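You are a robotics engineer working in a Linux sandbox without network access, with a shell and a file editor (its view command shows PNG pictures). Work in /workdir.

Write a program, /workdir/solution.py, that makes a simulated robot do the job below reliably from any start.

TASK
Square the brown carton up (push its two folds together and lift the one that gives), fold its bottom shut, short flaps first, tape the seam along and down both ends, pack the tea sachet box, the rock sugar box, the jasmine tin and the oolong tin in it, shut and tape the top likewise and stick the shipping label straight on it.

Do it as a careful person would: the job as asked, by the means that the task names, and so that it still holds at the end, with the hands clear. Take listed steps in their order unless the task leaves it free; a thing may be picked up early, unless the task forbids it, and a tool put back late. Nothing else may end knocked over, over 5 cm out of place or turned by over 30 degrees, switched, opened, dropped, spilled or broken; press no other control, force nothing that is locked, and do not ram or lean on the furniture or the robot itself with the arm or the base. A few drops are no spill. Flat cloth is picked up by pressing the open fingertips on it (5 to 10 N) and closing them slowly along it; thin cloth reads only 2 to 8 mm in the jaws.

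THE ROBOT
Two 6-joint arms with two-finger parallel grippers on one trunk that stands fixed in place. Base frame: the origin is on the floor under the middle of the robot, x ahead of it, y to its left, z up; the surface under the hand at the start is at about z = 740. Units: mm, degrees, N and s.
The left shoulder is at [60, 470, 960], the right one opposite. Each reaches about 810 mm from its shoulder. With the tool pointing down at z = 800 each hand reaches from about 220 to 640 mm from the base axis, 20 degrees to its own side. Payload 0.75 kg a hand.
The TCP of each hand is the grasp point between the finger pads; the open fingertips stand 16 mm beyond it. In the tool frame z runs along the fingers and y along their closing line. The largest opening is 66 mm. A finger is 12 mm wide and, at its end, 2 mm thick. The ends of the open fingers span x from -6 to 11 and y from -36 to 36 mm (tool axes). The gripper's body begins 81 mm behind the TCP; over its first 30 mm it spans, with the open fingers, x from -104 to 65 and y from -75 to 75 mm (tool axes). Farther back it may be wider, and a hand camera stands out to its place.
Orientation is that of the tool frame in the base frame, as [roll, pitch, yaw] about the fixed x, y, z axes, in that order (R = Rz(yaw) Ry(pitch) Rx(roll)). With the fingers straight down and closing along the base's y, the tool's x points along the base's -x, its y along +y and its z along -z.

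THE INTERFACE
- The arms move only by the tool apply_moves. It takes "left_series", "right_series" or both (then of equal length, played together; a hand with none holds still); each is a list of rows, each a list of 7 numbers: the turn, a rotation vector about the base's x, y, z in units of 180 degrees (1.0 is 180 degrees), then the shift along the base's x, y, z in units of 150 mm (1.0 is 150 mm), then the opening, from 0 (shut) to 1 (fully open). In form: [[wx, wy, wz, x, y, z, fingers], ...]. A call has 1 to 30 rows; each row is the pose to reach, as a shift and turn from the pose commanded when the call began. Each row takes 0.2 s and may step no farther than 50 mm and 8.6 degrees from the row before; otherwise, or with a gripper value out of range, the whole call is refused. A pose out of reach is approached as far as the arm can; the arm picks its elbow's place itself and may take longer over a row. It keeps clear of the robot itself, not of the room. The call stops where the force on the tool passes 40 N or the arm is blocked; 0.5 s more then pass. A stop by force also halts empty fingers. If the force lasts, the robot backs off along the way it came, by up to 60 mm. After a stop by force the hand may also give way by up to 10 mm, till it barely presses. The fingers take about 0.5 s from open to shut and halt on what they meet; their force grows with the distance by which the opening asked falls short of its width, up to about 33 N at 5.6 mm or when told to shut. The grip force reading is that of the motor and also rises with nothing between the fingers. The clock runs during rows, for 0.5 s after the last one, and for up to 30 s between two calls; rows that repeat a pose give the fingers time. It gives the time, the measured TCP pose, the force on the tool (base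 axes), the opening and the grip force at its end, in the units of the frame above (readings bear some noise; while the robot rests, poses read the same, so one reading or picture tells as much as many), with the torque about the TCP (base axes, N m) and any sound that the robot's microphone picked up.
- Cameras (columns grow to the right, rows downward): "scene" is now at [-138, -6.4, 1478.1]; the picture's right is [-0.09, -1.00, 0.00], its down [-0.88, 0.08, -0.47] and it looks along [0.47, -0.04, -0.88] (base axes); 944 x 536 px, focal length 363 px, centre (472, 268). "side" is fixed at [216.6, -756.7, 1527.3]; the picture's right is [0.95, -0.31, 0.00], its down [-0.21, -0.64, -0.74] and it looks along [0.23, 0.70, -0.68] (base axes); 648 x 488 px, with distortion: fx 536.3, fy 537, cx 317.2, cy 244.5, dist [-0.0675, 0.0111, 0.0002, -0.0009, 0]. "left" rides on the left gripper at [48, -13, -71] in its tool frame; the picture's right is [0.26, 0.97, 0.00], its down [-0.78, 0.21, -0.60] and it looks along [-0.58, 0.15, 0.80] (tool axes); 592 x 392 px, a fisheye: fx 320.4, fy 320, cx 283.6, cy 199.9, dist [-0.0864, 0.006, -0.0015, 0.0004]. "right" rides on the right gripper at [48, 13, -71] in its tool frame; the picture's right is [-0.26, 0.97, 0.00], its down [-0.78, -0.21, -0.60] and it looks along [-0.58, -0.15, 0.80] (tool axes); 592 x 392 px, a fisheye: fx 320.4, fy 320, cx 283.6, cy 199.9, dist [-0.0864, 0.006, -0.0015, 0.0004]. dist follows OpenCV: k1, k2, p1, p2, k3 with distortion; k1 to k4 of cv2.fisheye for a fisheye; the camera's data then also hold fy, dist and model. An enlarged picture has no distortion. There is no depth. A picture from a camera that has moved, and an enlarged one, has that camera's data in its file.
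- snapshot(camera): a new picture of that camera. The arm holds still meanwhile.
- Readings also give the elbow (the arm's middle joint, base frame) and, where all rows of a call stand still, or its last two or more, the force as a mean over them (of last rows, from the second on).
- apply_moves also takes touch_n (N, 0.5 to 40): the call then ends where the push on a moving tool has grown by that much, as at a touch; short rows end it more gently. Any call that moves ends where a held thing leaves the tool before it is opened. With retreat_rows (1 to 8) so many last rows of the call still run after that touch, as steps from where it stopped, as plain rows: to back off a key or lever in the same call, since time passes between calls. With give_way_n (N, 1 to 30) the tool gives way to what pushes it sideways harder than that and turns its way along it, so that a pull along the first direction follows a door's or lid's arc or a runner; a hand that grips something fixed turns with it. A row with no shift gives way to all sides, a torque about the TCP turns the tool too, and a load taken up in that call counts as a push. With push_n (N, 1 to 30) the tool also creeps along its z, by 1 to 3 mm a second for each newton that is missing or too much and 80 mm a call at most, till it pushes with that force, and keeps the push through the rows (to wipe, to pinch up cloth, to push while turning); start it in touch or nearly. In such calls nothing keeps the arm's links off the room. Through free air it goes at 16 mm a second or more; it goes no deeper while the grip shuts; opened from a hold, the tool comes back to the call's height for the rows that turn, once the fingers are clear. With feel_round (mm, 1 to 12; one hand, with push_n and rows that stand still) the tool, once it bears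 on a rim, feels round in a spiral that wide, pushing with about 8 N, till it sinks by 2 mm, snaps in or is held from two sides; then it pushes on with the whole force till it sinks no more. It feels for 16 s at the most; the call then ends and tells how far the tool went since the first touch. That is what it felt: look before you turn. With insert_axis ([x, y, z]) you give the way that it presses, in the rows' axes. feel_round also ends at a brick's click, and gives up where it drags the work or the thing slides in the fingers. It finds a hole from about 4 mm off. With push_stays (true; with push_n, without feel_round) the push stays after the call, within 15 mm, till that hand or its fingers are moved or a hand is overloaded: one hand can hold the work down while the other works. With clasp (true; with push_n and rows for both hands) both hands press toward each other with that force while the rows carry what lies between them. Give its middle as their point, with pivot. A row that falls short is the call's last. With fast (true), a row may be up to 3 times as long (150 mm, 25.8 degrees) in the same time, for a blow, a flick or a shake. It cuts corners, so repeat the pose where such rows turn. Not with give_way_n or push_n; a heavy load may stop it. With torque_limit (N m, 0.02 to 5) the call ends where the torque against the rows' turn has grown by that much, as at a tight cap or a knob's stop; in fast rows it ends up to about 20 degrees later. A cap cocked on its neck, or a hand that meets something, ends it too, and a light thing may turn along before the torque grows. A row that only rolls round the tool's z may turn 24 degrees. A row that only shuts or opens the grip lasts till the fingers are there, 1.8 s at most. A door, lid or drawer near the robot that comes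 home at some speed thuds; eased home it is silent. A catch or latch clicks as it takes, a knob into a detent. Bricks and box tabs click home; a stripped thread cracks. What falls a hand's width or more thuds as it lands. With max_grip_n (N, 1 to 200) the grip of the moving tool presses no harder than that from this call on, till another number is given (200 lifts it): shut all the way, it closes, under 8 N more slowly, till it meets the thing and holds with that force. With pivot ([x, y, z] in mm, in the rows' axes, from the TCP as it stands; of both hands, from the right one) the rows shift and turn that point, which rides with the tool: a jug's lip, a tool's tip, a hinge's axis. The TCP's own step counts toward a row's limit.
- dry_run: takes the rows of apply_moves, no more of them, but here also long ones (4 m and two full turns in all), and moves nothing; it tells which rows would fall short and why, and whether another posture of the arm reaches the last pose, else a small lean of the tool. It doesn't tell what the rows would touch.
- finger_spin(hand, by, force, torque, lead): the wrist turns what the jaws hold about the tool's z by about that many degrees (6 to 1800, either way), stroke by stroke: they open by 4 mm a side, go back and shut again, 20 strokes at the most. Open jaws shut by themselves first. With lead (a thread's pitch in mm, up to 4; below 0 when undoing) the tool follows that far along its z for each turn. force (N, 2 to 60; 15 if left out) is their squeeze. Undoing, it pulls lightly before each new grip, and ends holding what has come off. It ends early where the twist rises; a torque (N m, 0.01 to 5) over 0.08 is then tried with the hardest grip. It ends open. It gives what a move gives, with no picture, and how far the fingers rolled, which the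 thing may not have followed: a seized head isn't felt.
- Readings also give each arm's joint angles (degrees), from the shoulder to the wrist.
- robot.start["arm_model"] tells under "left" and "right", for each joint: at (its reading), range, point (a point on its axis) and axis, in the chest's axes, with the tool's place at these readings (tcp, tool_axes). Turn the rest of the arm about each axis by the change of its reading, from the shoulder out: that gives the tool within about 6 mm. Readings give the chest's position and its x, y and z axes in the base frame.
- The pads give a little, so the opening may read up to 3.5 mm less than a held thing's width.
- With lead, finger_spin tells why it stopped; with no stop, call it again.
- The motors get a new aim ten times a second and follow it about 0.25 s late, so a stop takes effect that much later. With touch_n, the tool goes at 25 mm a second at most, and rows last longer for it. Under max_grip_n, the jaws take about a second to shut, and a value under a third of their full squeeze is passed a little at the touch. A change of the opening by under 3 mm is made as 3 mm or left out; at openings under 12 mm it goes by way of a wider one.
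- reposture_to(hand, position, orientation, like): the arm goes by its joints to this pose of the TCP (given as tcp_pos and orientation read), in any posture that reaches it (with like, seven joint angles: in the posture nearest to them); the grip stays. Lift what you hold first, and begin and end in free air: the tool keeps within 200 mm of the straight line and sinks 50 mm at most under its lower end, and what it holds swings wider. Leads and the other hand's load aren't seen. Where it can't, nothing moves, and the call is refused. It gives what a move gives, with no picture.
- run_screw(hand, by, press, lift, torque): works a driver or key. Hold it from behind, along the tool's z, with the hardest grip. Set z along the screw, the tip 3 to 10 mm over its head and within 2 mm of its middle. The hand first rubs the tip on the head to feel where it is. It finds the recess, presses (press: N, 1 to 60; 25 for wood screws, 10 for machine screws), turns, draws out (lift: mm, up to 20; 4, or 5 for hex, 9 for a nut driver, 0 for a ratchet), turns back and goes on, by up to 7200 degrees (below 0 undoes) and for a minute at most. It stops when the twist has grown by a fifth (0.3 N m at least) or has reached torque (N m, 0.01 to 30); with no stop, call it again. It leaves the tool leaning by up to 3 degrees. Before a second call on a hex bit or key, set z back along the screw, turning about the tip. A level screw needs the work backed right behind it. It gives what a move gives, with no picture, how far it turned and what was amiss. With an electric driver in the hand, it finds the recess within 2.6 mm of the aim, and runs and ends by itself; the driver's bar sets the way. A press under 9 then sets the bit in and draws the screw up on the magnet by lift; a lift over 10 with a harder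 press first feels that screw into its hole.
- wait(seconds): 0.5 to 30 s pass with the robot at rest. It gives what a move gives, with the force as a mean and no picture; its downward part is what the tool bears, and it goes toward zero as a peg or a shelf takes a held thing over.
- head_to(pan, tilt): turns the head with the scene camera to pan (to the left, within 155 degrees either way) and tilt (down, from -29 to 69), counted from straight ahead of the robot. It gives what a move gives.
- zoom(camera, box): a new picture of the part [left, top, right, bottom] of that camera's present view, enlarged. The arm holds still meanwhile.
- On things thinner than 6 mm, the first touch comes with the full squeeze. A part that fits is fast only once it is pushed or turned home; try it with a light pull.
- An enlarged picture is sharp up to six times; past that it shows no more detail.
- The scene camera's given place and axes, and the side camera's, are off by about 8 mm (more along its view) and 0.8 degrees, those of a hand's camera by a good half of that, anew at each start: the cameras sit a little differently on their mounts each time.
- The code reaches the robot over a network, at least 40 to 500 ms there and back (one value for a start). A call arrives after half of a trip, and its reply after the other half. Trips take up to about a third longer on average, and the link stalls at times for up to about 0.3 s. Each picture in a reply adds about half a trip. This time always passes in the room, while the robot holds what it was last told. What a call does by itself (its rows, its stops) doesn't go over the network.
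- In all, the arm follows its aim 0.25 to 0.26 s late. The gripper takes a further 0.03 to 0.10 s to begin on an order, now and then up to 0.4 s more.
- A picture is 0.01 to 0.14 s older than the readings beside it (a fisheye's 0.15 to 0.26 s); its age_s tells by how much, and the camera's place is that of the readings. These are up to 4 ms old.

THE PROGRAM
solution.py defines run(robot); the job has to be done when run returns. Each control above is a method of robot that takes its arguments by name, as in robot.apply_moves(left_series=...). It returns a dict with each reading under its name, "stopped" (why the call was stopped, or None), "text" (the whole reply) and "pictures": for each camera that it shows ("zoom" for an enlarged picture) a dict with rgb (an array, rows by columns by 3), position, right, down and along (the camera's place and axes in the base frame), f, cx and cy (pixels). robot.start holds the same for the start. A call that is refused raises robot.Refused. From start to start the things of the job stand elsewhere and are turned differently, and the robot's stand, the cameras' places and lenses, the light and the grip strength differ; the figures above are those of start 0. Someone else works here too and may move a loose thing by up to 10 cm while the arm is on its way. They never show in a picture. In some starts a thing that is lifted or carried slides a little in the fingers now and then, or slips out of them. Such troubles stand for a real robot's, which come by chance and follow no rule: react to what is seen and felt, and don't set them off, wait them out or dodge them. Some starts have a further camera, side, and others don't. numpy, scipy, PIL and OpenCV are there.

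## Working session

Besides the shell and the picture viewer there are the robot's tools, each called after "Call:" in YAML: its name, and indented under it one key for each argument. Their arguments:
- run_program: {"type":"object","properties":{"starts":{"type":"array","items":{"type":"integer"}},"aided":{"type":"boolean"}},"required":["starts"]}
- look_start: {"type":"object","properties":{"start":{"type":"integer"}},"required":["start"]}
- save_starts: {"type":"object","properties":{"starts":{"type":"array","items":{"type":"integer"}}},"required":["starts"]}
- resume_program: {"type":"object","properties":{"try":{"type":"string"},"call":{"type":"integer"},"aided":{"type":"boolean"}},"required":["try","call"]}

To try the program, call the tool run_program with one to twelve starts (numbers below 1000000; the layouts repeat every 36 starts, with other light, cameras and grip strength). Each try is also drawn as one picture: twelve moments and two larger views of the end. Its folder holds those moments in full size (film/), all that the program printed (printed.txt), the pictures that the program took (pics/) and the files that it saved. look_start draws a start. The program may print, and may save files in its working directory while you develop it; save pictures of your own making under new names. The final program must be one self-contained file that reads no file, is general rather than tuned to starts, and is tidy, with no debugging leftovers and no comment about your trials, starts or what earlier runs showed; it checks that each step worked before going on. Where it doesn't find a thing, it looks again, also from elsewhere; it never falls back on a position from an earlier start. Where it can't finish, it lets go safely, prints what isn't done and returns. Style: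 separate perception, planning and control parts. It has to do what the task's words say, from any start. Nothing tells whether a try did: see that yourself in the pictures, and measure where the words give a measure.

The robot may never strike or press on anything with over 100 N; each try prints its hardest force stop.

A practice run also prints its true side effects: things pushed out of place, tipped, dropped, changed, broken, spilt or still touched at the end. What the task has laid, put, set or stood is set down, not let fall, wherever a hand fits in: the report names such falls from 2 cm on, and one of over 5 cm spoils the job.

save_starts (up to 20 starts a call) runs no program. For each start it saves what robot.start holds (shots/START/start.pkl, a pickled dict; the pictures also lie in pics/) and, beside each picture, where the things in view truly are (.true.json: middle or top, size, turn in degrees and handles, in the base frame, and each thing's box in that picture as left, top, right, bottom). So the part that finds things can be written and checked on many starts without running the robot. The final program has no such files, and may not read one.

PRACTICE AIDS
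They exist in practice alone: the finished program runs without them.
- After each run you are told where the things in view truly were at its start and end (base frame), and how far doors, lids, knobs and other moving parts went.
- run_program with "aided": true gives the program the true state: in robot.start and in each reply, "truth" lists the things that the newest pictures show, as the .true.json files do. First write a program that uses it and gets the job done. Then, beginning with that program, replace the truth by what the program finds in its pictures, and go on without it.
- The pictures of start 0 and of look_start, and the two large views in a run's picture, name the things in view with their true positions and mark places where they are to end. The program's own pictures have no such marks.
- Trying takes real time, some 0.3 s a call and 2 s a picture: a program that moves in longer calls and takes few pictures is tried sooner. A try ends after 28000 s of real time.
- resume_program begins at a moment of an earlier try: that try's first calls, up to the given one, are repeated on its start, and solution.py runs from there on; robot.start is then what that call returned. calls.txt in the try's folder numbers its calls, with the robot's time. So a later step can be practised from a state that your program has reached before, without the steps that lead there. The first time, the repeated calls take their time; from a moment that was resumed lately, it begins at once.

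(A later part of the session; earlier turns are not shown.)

```bash
cd /workdir && cat exp/lib1.py exp/lib2.py exp/lib3.py
```

```text
Pose = namedtuple('Pose', 'p R')
def clasp_goals(box, axis, half, spot, lean, cone=40, gap=0, force=0, opening=56):
    """axis, spot, lean in the carton's axes; axis points to the left hand"""
    out = {}
    for h in HANDS:
        n, r = box.R @ axis * OUTWARD[h], box.R @ lean
        R = frame(-(n * cos(cone) + r * sin(cone)), r)
        out[h] = Goal(box.p + box.R @ spot + n * (half + gap) - R @ HEEL, R, opening, -n * force, HEEL)
    return out
def ways(gs): return {h: [g[h] for g in gs] for h in HANDS}
def tween(a, b, n):
    v = turn_of(b.R @ a.R.T)
    return [Pose(a.p + (b.p - a.p) * f, turned_by(v * f) @ a.R) for f in np.arange(1, n + 1) / n]
def carry(m, box, axis, half, spot, lean, path, cone=40, F=8):
    def G(b, **kw): return clasp_goals(b, axis, half, spot, lean, cone, **kw)
    up = Pose(box.p + Z * 110, box.R); end = path[-1][-1]
    away = G(Pose(end.p + Z * 50, end.R), gap=50)
    m.swing(ways([G(up, gap=45), G(box, gap=30), G(box)] + [G(p) for P in path for p in P] + [away]))
    m.move(ways([G(box, gap=30)])); rep(m, 'pre')
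    m.move(ways([G(box, gap=8)]), step=10)
    m.move(ways([G(box, gap=0), G(box, force=F)]), step=4, free=False); rep(m, 'clasp')
    for P in path:
        m.move(ways([G(p, force=F) for p in P]), step=14, turn=4, free=False); rep(m, 'carry')
    m.move(ways([G(end, gap=0), G(end, gap=30)]), step=6); rep(m, 'let go')
    m.move(ways([away]))
def bottom_up(c, beta):
    t = vec(-cos(beta), sin(beta), 0)
    return Pose(at_height(c, TABLE + 126), frame(-Z, t))
def park(m):
    m.move({h: [Goal(vec(300, 360 * OUTWARD[h], 1020), DOWN)] for h in HANDS})
def show():
    for n, t in SPY.truth.items():
        if 'carton' in n and 'centre' in t and n in SPY.fresh and ('wall' in n or 'inside' in n or n == 'brown carton'): print('   ', n[13:], iv(t['centre']), iv(100 * vec(*t['axis'])) if 'axis' in t else '')
def pinch_goals(box, a=32, yp=0, d=28, opening=50, end=-1):
    return {h: Goal(box.p + box.R @ vec(110 * OUTWARD[h], yp, end * (125 - d)), box.R @ frame(-end * Z * cos(a) - Y * sin(a), -Y), opening) for h in HANDS}
def backed(gs, by): return {h: g._replace(p=g.p - g.R[:, 2] * by) for h, g in gs.items()}
def raised(gs, by): return {h: g._replace(p=g.p + Z * by) for h, g in gs.items()}
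def pinch_carry(m, box, path, **kw):
    def G(b, o): return pinch_goals(b, opening=o, **kw)
    end = path[-1][-1]; pre = G(Pose(box.p - box.R[:, 2] * 68 + Z * 8, box.R), 50); away = raised(G(end, 40), 48)
    m.move(ways([raised(pre, 130), raised(pre, 70)]))
    m.move(ways([pre])); rep(m, 'pre')
    m.move(ways([G(box, 50)]), step=12); rep(m, 'in')
    m.move(ways([G(box, 12), G(box, 0), G(box, 0)]), free=False); rep(m, 'pinch')
    for P in path:
        m.move(ways([G(p, 0) for p in P]), step=16, turn=4.5, free=False); rep(m, 'carry')
    m.move(ways([G(end, 15), G(end, 40), G(end, 40)]), free=False); rep(m, 'let go')
    m.move(ways([away]), step=14)

def rolled(a, b, h0, h1, n=10, clear=10):
    out = []
    for k, p in enumerate(tween(a, b, n)):
        th = 90 * (k + 1) / n
        out.append(Pose(at_height(p.p, TABLE + clear + h0 * cos(th) + h1 * sin(th)), p.R))
    return out

def tube():
    l, r = cen('left wall'), cen('right wall'); u = unit(flat(l - r))
    return Pose((l + r) / 2, frame(np.cross(u, Z), u))
def standing():
    """centre (at the table), long axis toward the left hand, cross axis toward the far side"""
    l, r = cen('left wall'), cen('right wall'); t = unit(flat(l - r)); t = t if t[1] > 0 else -t
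    return at_height((l + r) / 2, 0), t, np.cross(t, Z)
def push_goal(tip, inward, tilt=20, opening=30, point=TIP, force=NO_FORCE):
    R = frame(inward * sin(tilt) - Z * cos(tilt), inward)
    return Goal(tip - R @ point, R, opening, force, point)
def turn_box(m, h, c, t, c2, beta, H):
    t2 = vec(-cos(beta), sin(beta), 0); dy = wrap(heading(t2) - heading(t))
    def G(f, z, o):
        tt = rot(Z, dy * f) @ t; n = np.cross(tt, Z) * OUTWARD[h]
        return Goal(c + (c2 - c) * f + n * 76.5 + Z * (H + 52 + z), frame(-Z, tt * OUTWARD[h]), o)
    m.go(h, G(0, 70, 40)); m.go(h, G(0, 0, 40), step=12); m.go(h, G(0, 0, 12), G(0, 0, 0), G(0, 0, 0), free=False); rep(m, 'pinch', [h])
    m.go(h, *[G(f, 3, 0) for f in np.linspace(0, 1, 8)], G(1, 0, 0), step=12, turn=4, free=False); rep(m, 'turned', [h])
    m.go(h, G(1, 0, 30), G(1, 0, 30), G(1, 60, 30), step=12)
def side_goal(tip, inward, x, tilt=38, opening=6, force=NO_FORCE):
    R = frame(inward * sin(tilt) - Z * cos(tilt), x)
    return Goal(tip - R @ TIP, R, opening, force, TIP)
def short_goals(c, t, n, H, i, z, F=NO_FORCE, lean=25, out=10, side=28):
    gs = {}
    for h in HANDS:
        o = t * OUTWARD[h]; R = frame(-Z + n * np.tan(np.radians(lean)) - o * np.tan(np.radians(out)), -n)
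        R = frame(R[:, 2], np.cross(t, R[:, 2]))
        gs[h] = Goal(c + o * (111 - i) + n * side + Z * (H + z) - R @ TIP, R, 6, o * F[0] + Z * F[2], TIP)
    return gs

GUN = 'red tape gun'
GRIP = vec(-46, -17.8, -2)
def in_tool(p): return DOWN.T @ (vec(*p) - GRIP)
ROLLER = in_tool((141.5, -50.5, 0)); NOSE = in_tool((141.5, -50.5, -29))
def gun_axes(t, g):
    x = -(t * cos(g) + Z * sin(g)); z = np.cross(Z, t)
    return np.column_stack([x, np.cross(z, x), z]) @ DOWN
def gun_goal(P, t, g, force=NO_FORCE):
    R = gun_axes(t, g); return Goal(P - R @ ROLLER, R, 0, force, ROLLER)
def gun_state(m):
    t = SPY.truth[GUN]; k = m[RIGHT]
    return 'gun%s y%.0f t%.0f in tool %s roller%s %s' % (iv(t['centre']), t['yaw'], t['tilt'], iv(k.R.T @ (tf(t['centre']) - k.p)), iv(k.at(ROLLER)), [n for n in SPY.fresh if 'tape' in n and n != GUN])
def take_gun(m, t, g=75):
    T = SPY.truth[GUN]; Rg = rot(Z, T['yaw'] + TF[0]); c0 = tf(T['centre']); p = c0 + Rg @ GRIP; R = Rg @ DOWN
    m.go(RIGHT, Goal(p + Z * 200, R, 50), Goal(p + Z * 50, R, 50)); m.settle(RIGHT)
    m.go(RIGHT, Goal(p, R, 50), step=10); m.settle(RIGHT); m.go(RIGHT, Goal(p, R, 25), Goal(p, R, 0), Goal(p, R, 0), free=False); rep(m, 'gun shut', [RIGHT], 0)
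    N0 = p + R @ NOSE; t0 = -Rg[:, 0]; v = turn_of(gun_axes(t0, g) @ R.T); P = []
    for f in np.linspace(0.1, 1, 10):
        Rf = turned_by(v * f) @ R; ti = np.degrees(np.arccos(-Rf[2, 2]))
        N = N0 + t0 * 60 * min(1, f * 2.5) + Z * (12 * sin(ti) + max(0, ti - 66) * 2)
        P.append(Goal(N - Rf @ NOSE, Rf, 0))
    m.go(RIGHT, *P, step=15, free=False); m.shift(RIGHT, Z * 40); rep(m, 'gun up', [RIGHT], 0)
class Box(namedtuple('Box', 'centre along top')):
    @property
    def across(self):
        return np.cross(self.along, Z)
    def at(self, along, across=0, up=0):
        return at_height(self.centre, self.top + up) + self.along * along + self.across * across
    def loc(self, p): d = p - self.at(0); return vec(d @ self.along, d @ self.across, d[2])
def true_box(top):
    T = SPY.truth['brown carton']; t = toward(T['yaw'] + TF[0]); c = cen('') + np.cross(Z, t) * 76.75 * (1 if top < 880 else 1)
    if np.linalg.norm(flat(c - cen('back wall'))) > 100: c = cen('') - np.cross(Z, t) * 76.75
    return Box(flat(c), t if t[1] > 0 else -t, top)
GUN_GRASP = frame(-Z, X); GUN_GRIP = vec(-54, -17.8, -4)
def on_gun(*p): return GUN_GRASP.T @ (vec(*p) - GUN_GRIP)
ROLLER = on_gun(141.5, -50.5, 0); NOSE = on_gun(141.5, -50.5, -29)
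def gun_axes(t, g):
    return frame(np.cross(Z, t), -(t * cos(g) + Z * sin(g))) @ GUN_GRASP
def gun_lifting(gun, lean, spin):
    ahead = gun.R[:, 0]; p = gun.p + gun.R @ GUN_GRIP; R = rot(ahead, lean) @ gun.R @ GUN_GRASP
    nose = p + gun.R @ GUN_GRASP @ NOSE; turn = turn_of(gun_axes(rot(Z, spin) @ -ahead, 80) @ R.T)
    goals = [Goal(p, R, 0)]
    for f in np.linspace(0.1, 1, 10):
        Rf = turned_by(turn * f) @ R; tilt = np.degrees(np.arccos(-Rf[2, 2]))
        goals.append(Goal(nose - ahead * 100 * f + Z * (12 * sin(tilt) + max(0, tilt - 66) * 2) - Rf @ NOSE, Rf, 0))
    return goals + [goals[-1]._replace(p=goals[-1].p + Z * 60)]
def true_gun():
    T = SPY.truth[GUN]; return Pose(tf(T['centre']), rot(Z, T['yaw'] + TF[0]))
def roller_goal(b, s, z, g, F=NO_FORCE):
    R = gun_axes(b.along, g); return Goal(b.at(s, 0, z) - R @ ROLLER, R, 0, F, ROLLER)
def astride_goal(b, z, o, F, lean=15):
    R = frame(-(Z * cos(lean) + b.along * sin(lean)), b.along)
    return Goal(b.at(75, 0, z) - R @ TIP, R, o, -Z * F)
def long_goals(b, th, r=58, tilt=38, off=0):
    return {h: side_goal(b.at(0, OUTWARD[h] * (77 - r * sin(th) + off * cos(th)), -2 + r * cos(th) + off * sin(th)), -b.across * OUTWARD[h], b.along, tilt) for h in HANDS}
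def S(m, b, tag):
    k = m[RIGHT]; print('[%d]' % SPY.n, tag, 'roller', iv(b.loc(k.at(ROLLER))), 'F', iv(vec(k.force @ b.along, k.force @ b.across, k.force[2])), 'w%.1f' % k.opening, 'gun', iv(k.R.T @ (tf(SPY.truth[GUN]['centre']) - k.p)) if GUN in SPY.fresh else '', 'y%.0f t%.0f' % (SPY.truth[GUN]['yaw'], SPY.truth[GUN]['tilt']), 'tool h%.0f e%.0f' % (heading(k.R[:, 2]), np.degrees(np.arcsin(k.R[2, 2]))), 'LF', iv(m[LEFT].force), angs()[-24:] if 'all' in str(tag) else '')
def roll(m, b, s, z, g, F=NO_FORCE, step=6, tag=''):
    m.go(RIGHT, roller_goal(b, s, z, g, F), step=step, turn=4, free=False); m[RIGHT].learn_across(unit(F) if F.any() else NO_FORCE); S(m, b, '%d %d %d %s' % (s, z, g, tag))
def gun_now():
    """true pose of the gun, robot frame"""
    T = SPY.truth[GUN]; c = tf(T['centre']); d = unit(tf(T['handles'][0]) - c); R0 = SPY.hint
    def res(v):
        R = turned_by(v) @ R0; x = R[:, 0]
        return np.r_[(R @ unit(vec(-93.5, -17.8, 0)) - d) * 57 / 0.5, (np.degrees(np.arccos(R[2, 2])) - T['tilt']) / 0.35, wrap(heading(x) - T['yaw'] - TF[0]) * np.hypot(x[0], x[1]) / 0.35, v / 8]
    return Pose(c, turned_by(optimize.least_squares(res, np.zeros(3)).x) @ R0)
HELD = Pose(on_gun(0, 0, 0), GUN_GRASP.T)
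def held_now(m):
    k = m[RIGHT]; SPY.hint = k.R @ HELD.R; g = gun_now(); return Pose(k.R.T @ (g.p - k.p), k.R.T @ g.R)
def roller_goal(b, s, z, g, F=NO_FORCE):
    R = frame(np.cross(Z, b.along), -(b.along * cos(g) + Z * sin(g))) @ HELD.R.T; pt = HELD.p + HELD.R @ vec(141.5, -50.5, 0)
    return Goal(b.at(s, 0, z) - R @ pt, R, 0, F, pt)
def S(m, b, tag):
    k = m[RIGHT]
    if MOCK: return
    h = held_now(m); g = gun_now(); B = np.column_stack([b.along, b.across, Z]); ax = B.T @ g.R[:, 2] * 57.3
    print('[%d]' % SPY.n, tag, 'roller', iv(b.loc(g.p + g.R @ vec(141.5, -50.5, 0))), 'axis t%.0f z%.0f' % (ax[0], ax[2]), 'F', iv(B.T @ k.force), 'held', iv(h.p), iv(turn_of(GUN_GRASP @ h.R)), 'LF', iv(m[LEFT].force), '' if GUN in SPY.fresh else 'STALE', angs()[-24:] if 'all' in str(tag) else '')
CAM = {LEFT: (vec(48, -13, -71), vec(-.58, .15, .8), vec(.26, .97, 0)), RIGHT: (vec(48, 13, -71), vec(-.58, -.15, .8), vec(-.26, .97, 0))}
def cam_goal(h, eye, target, roll=0, opening=66):
    a = unit(target - eye); R = frame(a, rot(a, roll) @ np.cross(a, Z)) @ frame(CAM[h][1], CAM[h][2]).T
    return Goal(eye - R @ CAM[h][0], R, opening)
def gun_raising(gun, lean, spin):
    """poses of the gun from lying to upright"""
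    ahead = gun.R[:, 0]; nose_at = vec(141.5, -50.5, -29); R = rot(ahead, lean) @ gun.R; nose = gun.p + gun.R @ nose_at
    up = rot(Z, spin) @ ahead; turn = turn_of(frame(np.cross(up, Z), up * cos(80) - Z * sin(80)) @ R.T); poses = []
    for f in np.linspace(0, 1, 11):
        Rf = turned_by(turn * f) @ R; tilt = np.degrees(np.arccos(Rf[2, 2]))
        poses.append(Pose(nose - ahead * 100 * f + Z * (12 * sin(tilt) + max(0, tilt - 66) * 2) - Rf @ nose_at, Rf))
    return poses + [poses[-1]._replace(p=poses[-1].p + Z * 60)]
def holding(pose, held, opening=0):
    R = pose.R @ held.R.T; return Goal(pose.p - R @ held.p, R, opening)
def nudge_goals(b, gap=0, force=0, depth=25, tilt=3):
    gs = {}
    for h in HANDS:
        o = b.along * OUTWARD[h]; R = frame(-Z * cos(tilt) - o * sin(tilt), o)
        gs[h] = Goal(b.at(0, 0, -depth) + o * (113.5 + gap) - R @ TOE, R, 60, -o * force, TOE)
    return gs
def slide_box(m, b, b2):
    m.move(ways([raised(nudge_goals(b, 14), 60), raised(nudge_goals(b, 14), 45)])); m.move(ways([nudge_goals(b, 14)]), step=14)
    m.move(ways([nudge_goals(b, 0), nudge_goals(b, 0, 5)]), step=5, free=False); rep(m, 'clasp')
    d = wrap(heading(b2.along) - heading(b.along))
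    P = [Box(b.centre + (b2.centre - b.centre) * f, rot(Z, d * f) @ b.along, b.top + 4) for f in np.linspace(0, 1, 9)] + [b2]
    m.move(ways([nudge_goals(p, 0, 5) for p in P]), step=14, turn=4, free=False); rep(m, 'slid')
    m.move(ways([nudge_goals(b2, 0), nudge_goals(b2, 25), raised(nudge_goals(b2, 35), 80)]), step=10)
def flip_goals(b, a, gap=0, force=0, lift=0):
    gs = {}
    for h in HANDS:
        o = b.along * OUTWARD[h]; R = frame(-o, rot(b.along, a) @ Z)
        gs[h] = Goal(at_height(b.centre, 830 + lift) + o * (113.5 + gap) - R @ TIP, R, 60, -o * force, TIP)
    return gs
GOODS = {'tea sachet box': (55, 42), 'rock sugar box': (50, 36), 'jasmine tin': (55, 42), 'oolong tin': (55, 42)}
def leaning(x, lean): return frame(-Z * cos(lean) - x * sin(lean), x)
def item(name):
    T = SPY.truth[name]; return flat(tf(T['centre'])), toward(T['yaw'] + TF[0])
def pick(m, name, x, lean=0, h=LEFT):
    c, _ = item(name); p = at_height(c, TABLE + GOODS[name][1] - 4); R = leaning(x, lean)
    m.go(h, Goal(at_height(m[h].goal.p, max(m[h].goal.p[2], 880)), m[h].goal.R, 66), Goal(at_height(p, max(m[h].goal.p[2], 880)), R, 66), Goal(p + Z * 45, R, 66)); m.settle(h)
    m.go(h, Goal(p, R, 66), step=10); rep(m, 'at ' + name, [h], 0)
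    m.go(h, Goal(p, R, 0), Goal(p, R, 0), free=False, max_grip_n=12); rep(m, 'shut', [h], 0)
def put(m, name, c, x, lean=0, floor=TABLE, via=850, h=LEFT, entry=None):
    p = at_height(c, floor + GOODS[name][1] - 4); R = leaning(x, lean); g = m[h].goal
    m.go(h, g._replace(p=at_height(g.p, via)), Goal(at_height(p if entry is None else entry, via), R, 0), *([] if entry is None else [Goal(p + Z * 115, R, 0)])); m.settle(h); m.go(h, Goal(p + Z * 50, R, 0))
    m.go(h, Goal(p + Z * 2, R, 0), step=10, free=False); rep(m, 'down', [h], 0)
    w = GOODS[name][0] + 9; m.go(h, Goal(p + Z * 2, R, w), Goal(p + Z * 2, R, w), Goal(p + Z * 50, R, w), step=15, max_grip_n=200)
def nearest_way(x, to): return x if x @ to > 0 else -x
def flip(m, b, F=8):
    def G(a, gap=0, force=0, lift=0): return flip_goals(b, a, gap, force, lift)
    A = np.linspace(90, -90, 19); A = A if G(A[0])[LEFT].R[0, 0] > 0 else -A
    carry = [G(A[0], 0, F, 15)] + [G(a, 0, F, 15 + 55 * min(1, 2 * cos(a))) for a in A[1:]] + [G(A[-1], 0, F, 0)]
    return G, A, carry
def up_box():
    l, r = cen('left wall'), cen('right wall'); t = toward(SPY.truth['brown carton']['yaw'] + TF[0]); t = t if t[1] > 0 else -t
    c = cen(''); n = np.cross(t, Z); o = cen('back wall') - c
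    return Box(flat(c) + n * 76.75 * np.sign(o @ n), t, 844)
def splay_goals(b, out, z, F=0):
    gs = {}
    for h in HANDS:
        o = b.across * OUTWARD[h]; R = frame(-Z, -o)
        gs[h] = Goal(b.at(15 * OUTWARD[h], out * OUTWARD[h], z) - R @ TOE, R, 66, NO_FORCE, TOE)
    return gs
def jgo(m, h, *goals): return m.swing({h: list(goals)})
def shove(m, b, sign, frm, to):
    def G(s, z, lean):
        zt = -Z + b.along * sign * np.tan(np.radians(lean)) + b.across * np.tan(np.radians(8))
        R = frame(zt, -b.across); return Goal(at_height(b.at(s * sign), z) - R @ TIP, R, 6)
    m.go(LEFT, G(frm, 808, 0)); m.go(LEFT, G(frm, 770, 0), step=12, free=False); rep(m, 'behind', [LEFT], 0)
    m.go(LEFT, G(0, 768, 15), G(to, 768, 22), step=8, free=False); rep(m, 'shoved', [LEFT], 0)
    m.go(LEFT, G(to - 12, 772, 16), G(0, 810, 0), G(0, 860, 0), G(20 * sign, 935, 0))
def hold_goal(b, r, o, th=48):
    out = -b.across * sin(th) + Z * cos(th)
    z = -out * cos(35) + b.along * sin(35)
    return Goal(b.at(-85, -77) + out * 54 - z * (r - 54), frame(z, b.along), o)
def where(b):
    if not MOCK: print('   ', ' '.join('%s%s y%.0f t%d' % (n[:3], iv(b.loc(tf(SPY.truth[n]['centre']))), wrap(SPY.truth[n]['yaw'] - heading(b.along), 180), SPY.truth[n]['tilt']) for n in GOODS if n in SPY.fresh))
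RAIL = vec(17, 0, -73)
def rail_goal(b, z, F=0, back=0, lean=57):
    R = frame(b.across * sin(lean) - Z * cos(lean), -Z)
    return Goal(b.at(0, -19, z) - R @ RAIL - R[:, 2] * back, R, 6, -Z * F, RAIL)
def flap_goal(b, h, th, off=4, r=58, tilt=50, skew=0, F=0):
    o = b.across * OUTWARD[h]; R = frame(rot(Z, skew) @ -o * sin(tilt) - Z * cos(tilt), b.along)
    return Goal(b.at(0, 0, -2 + r * cos(th) + off * sin(th)) + o * (77 - r * sin(th) + off * cos(th)) - R @ TIP, R, 6, -Z * F)
def gun_raising(gun, lean, spin, drag=100):
    ahead = gun.R[:, 0]; nose_at = vec(141.5, -50.5, -29); R = rot(ahead, lean) @ gun.R; nose = gun.p + gun.R @ nose_at
    up = rot(Z, spin) @ ahead; turn = turn_of(frame(np.cross(up, Z), up * cos(80) - Z * sin(80)) @ R.T); poses = []
    for f in np.linspace(0, 1, 11):
        Rf = turned_by(turn * f) @ R; tilt = np.degrees(np.arccos(Rf[2, 2]))
        poses.append(Pose(nose - ahead * drag * f + Z * (12 * sin(tilt) + max(0, tilt - 66) * 2) - Rf @ nose_at, Rf))
    return poses + [poses[-1]._replace(p=poses[-1].p + Z * 60)]
def jmove(m, h, goal):
    q = min(postures(h, goal.p, goal.R), key=lambda q: q[4] * m[h].plan_q[4] < 0)
    n = int(np.abs(q - m[h].plan_q) @ vec(.35, .35, .3, .15, .2, .18)) + 1
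    return m.go(h, *[Goal(*arm_chain(h, s)[2:], goal.opening, point=goal.point) for s in np.linspace(m[h].plan_q, q, n + 1)[1:]], step=40, turn=7.5)
```

```bash
cd /workdir && cat exp/i5.py; cat mock.py; cat bld.sh last.sh
```

```text
def run(robot):
    global HELD
    m, b = begin(robot, (74, 445))
    m.go(RIGHT, m.shifted(RIGHT, Z * 60 - Y * 130)); m.shift(LEFT, Z * 50); snap('scene'); rep(m, 'off')
    b = up_box()._replace(top=846); t, n = b.along, b.across; gun = true_gun() if not MOCK else Pose(vec(412, -385, 769), rot(Z, -22)); print(b, gun.p, heading(gun.R[:, 0]))
    m.go(LEFT, astride_goal(b, 110, 66, 0), astride_goal(b, 75, 66, 0)); m.settle(LEFT); m.go(LEFT, astride_goal(b, 62, 66, 0))
    for a in ((45, 66, 0), (32, 64, 5), (15, 56, 12), (0, 52, 12)): m.go(LEFT, astride_goal(b, *a), step=8, free=False)
    rep(m, 'astride', [LEFT])
    lift = gun_lifting(gun, 10, -45); over = lift[0]._replace(p=lift[0].p + Z * 220, opening=50)
    q, room = m.posture_for(RIGHT, [over] + lift + [roller_goal(b, -170, 80, 110), roller_goal(b, -150, -55, 140)]); print(q, room)
    m.reposture(RIGHT, over, q); m.go(RIGHT, over._replace(p=over.p - Z * 30)); g0 = lift[0]._replace(opening=50)
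    m.go(RIGHT, g0._replace(p=g0.p - g0.R[:, 2] * 50)); m.settle(RIGHT); m.go(RIGHT, g0, step=10); m.settle(RIGHT)
    m.go(RIGHT, g0._replace(opening=25), lift[0], lift[0], free=False, max_grip_n=200); snap('scene'); S(m, b, 'shut')
    m.go(RIGHT, *lift[1:], step=15, free=False); snap('scene'); S(m, b, 'up')
    if not MOCK: b = up_box()._replace(top=846); t, n = b.along, b.across; HELD = held_now(m)
    m.go(RIGHT, roller_goal(b, -170, 80, 110), roller_goal(b, -150, -55, 140)); m.settle(RIGHT); snap('scene', 'a0'); snap('right', 'r0'); S(m, b, 'pre')
    if not MOCK: HELD = held_now(m)
    roll(m, b, -135, -60, 140); roll(m, b, -127, -60, 140); roll(m, b, -125.5, -60, 140, t * 6)
    for z in (-40, -20, -3): roll(m, b, -125.5, z, 140, t * 6)
    roll(m, b, -125, 10, 130); roll(m, b, -120, 19, 110); roll(m, b, -106, 18, 90)
    if not MOCK: HELD = held_now(m)
    roll(m, b, -106, 12, 90, -Z * 7)
    for s in (-75, -40): roll(m, b, s, 12, 90, -Z * 8, 8)
    m.go(LEFT, m.shifted(LEFT, Z * 45, force=NO_FORCE), step=10)
    def hold(z, F=0): return side_goal(b.at(-10, 55, z), -n, t, 38, 6, -Z * F)
    m.go(LEFT, m.shifted(LEFT, n * 110 + Z * 10)); m.go(LEFT, hold(40)); m.go(LEFT, hold(2), hold(0, 12), step=8, free=False); rep(m, 'left holds', [LEFT])
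    for s in (-15, 30, 70, 100): roll(m, b, s, 12, 70 if s < 100 else 65, -Z * 8, 8)
    def go(s, z, g, F=NO_FORCE):
        m.go(RIGHT, roller_goal(b, s, z, g, F), step=6, turn=3, free=False); S(m, b, (s, z, g)); return 'snap' in SPY.last.get('text', '')
    roll(m, b, 116, 14, 50); roll(m, b, 128, 10, 35); roll(m, b, 129, 0, 18); roll(m, b, 125.5, -3, 18, -t * 6)
    for z, g in ((-20, 20), (-40, 27), (-55, 33)): go(125.5, z, g, -t * 6)
    snap('scene', 'a1')
    for g in (50, 56, 62):
        if go(125.5, -55, g, -t * 5): break
    go(150, -45, 50); m.go(RIGHT, roller_goal(b, 170, 60, 65)); m.go(RIGHT, roller_goal(b, 100, 120, 70)); S(m, b, 'away')
    m.go(LEFT, m.shifted(LEFT, Z * 60, force=NO_FORCE), step=10); m.shift(LEFT, Y * 150); keep((m, b, gun, HELD))
    if not MOCK: HELD = held_now(m)
    P = [holding(p, HELD) for p in gun_raising(gun, 10, -45, 0)][::-1]
    jmove(m, RIGHT, P[0]); m.settle(RIGHT); snap('scene'); S(m, b, 'over')
    for k in (1, 4, 8): m.go(RIGHT, *P[k:k + (3 if k == 1 else 4)], step=15, free=False); S(m, b, 'down')
    g = m[RIGHT].goal._replace(opening=50); m.go(RIGHT, g._replace(opening=30), g, g, g._replace(p=g.p + Z * 220), step=20)
    home = Goal(vec(330, -300, 1050), DOWN, 66); m.reposture(RIGHT, home, [q for q in postures(RIGHT, home.p, home.R) if q[4] > 0][0]); m.grip(RIGHT, 66)
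    snap('scene', 'a2'); print(SPY.truth[GUN]); look('scene', b.at(0, 0, -30), 160, 'a3'); keep(m)
"""kinematic dry run of solution.py: python3 mock.py [start]  (catches planning errors / crashes)"""
import sys, os, glob, pickle, runpy, re, numpy as np
from scipy.spatial.transform import Rotation
os.chdir('/workdir/tmp'); os.makedirs('mock', exist_ok=True); os.chdir('mock')
src = open('/workdir/solution.py').read().replace("sys.stdout = open('log.txt', 'w', buffering=1)", "pass")
G = {'__name__': '<run_path>'}; exec(compile(src, 'solution.py', 'exec'), G)
st = pickle.load(open('/workdir/shots/%s/start.pkl' % (sys.argv[1] if len(sys.argv) > 1 else 31), 'rb'))
class Refused(Exception): pass
class Robot:
    Refused = Refused; start = st
    def __init__(s): s.cur = None; s.calls = 0; s.rows = 0
    def init(s):
        if s.cur is None:
            fr = sys._getframe()
            while fr and not ('self' in fr.f_locals and type(fr.f_locals['self']).__name__ == 'Motion'): fr = fr.f_back
            if fr: s.m = fr.f_locals['self']; s.cur = True
    def reply(s):
        r = {k: v for k, v in st.items() if k not in ('truth',)}; r['stopped'] = None; r['text'] = ''
        r['pictures'] = {c: st['pictures']['scene'] for c in ('scene', 'side', 'left', 'right', 'zoom')}
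        for k in list(r):
            if k.startswith(('left_', 'right_')): del r[k]
        return r
    def __getattr__(s, name):
        def f(**kw):
            s.calls += 1
            for h in ('left', 'right'):
                if h + '_series' in kw: assert len(kw[h + '_series']) <= 30
            s.rows += max([len(v) for k, v in kw.items() if k.endswith('_series')] or [0])
            return s.reply()
        return f
M = G['Motion']; mv = M.move
def move(self, ways, *a, **k):
    r = mv(self, ways, *a, **{**k, 'free': False})
    for h in ways:
        A = self[h]; A.p, A.R, A.q, A.opening = A.goal.p, A.goal.R, A.plan_q, A.goal.opening
    return r
M.move = move
G['rep'] = lambda m, tag='', *a, **k: print('  mock', tag, *[(h[0], np.round(m[h].q)) for h in ('left', 'right')]) if '-v' in sys.argv else None
G['savepic'] = lambda *a: None; G['look'] = lambda *a: None
G['MOCK'] = True; r = Robot(); G['run'](r); print('mock ok: calls', r.calls, 'rows', r.rows)
#!/bin/bash
# usage: bld.sh [exp/file.py] -> solution.py from src/[a-y]_*.py (+ dev harness + experiment)
if [ -n "$1" ]; then cat src/[a-y]_*.py src/z_dev.py "$@" > solution.py; else cat src/[a-y]_*.py > solution.py; fi; python3 -m py_compile solution.py
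ls -dt /workdir/runs/* | head -1
```

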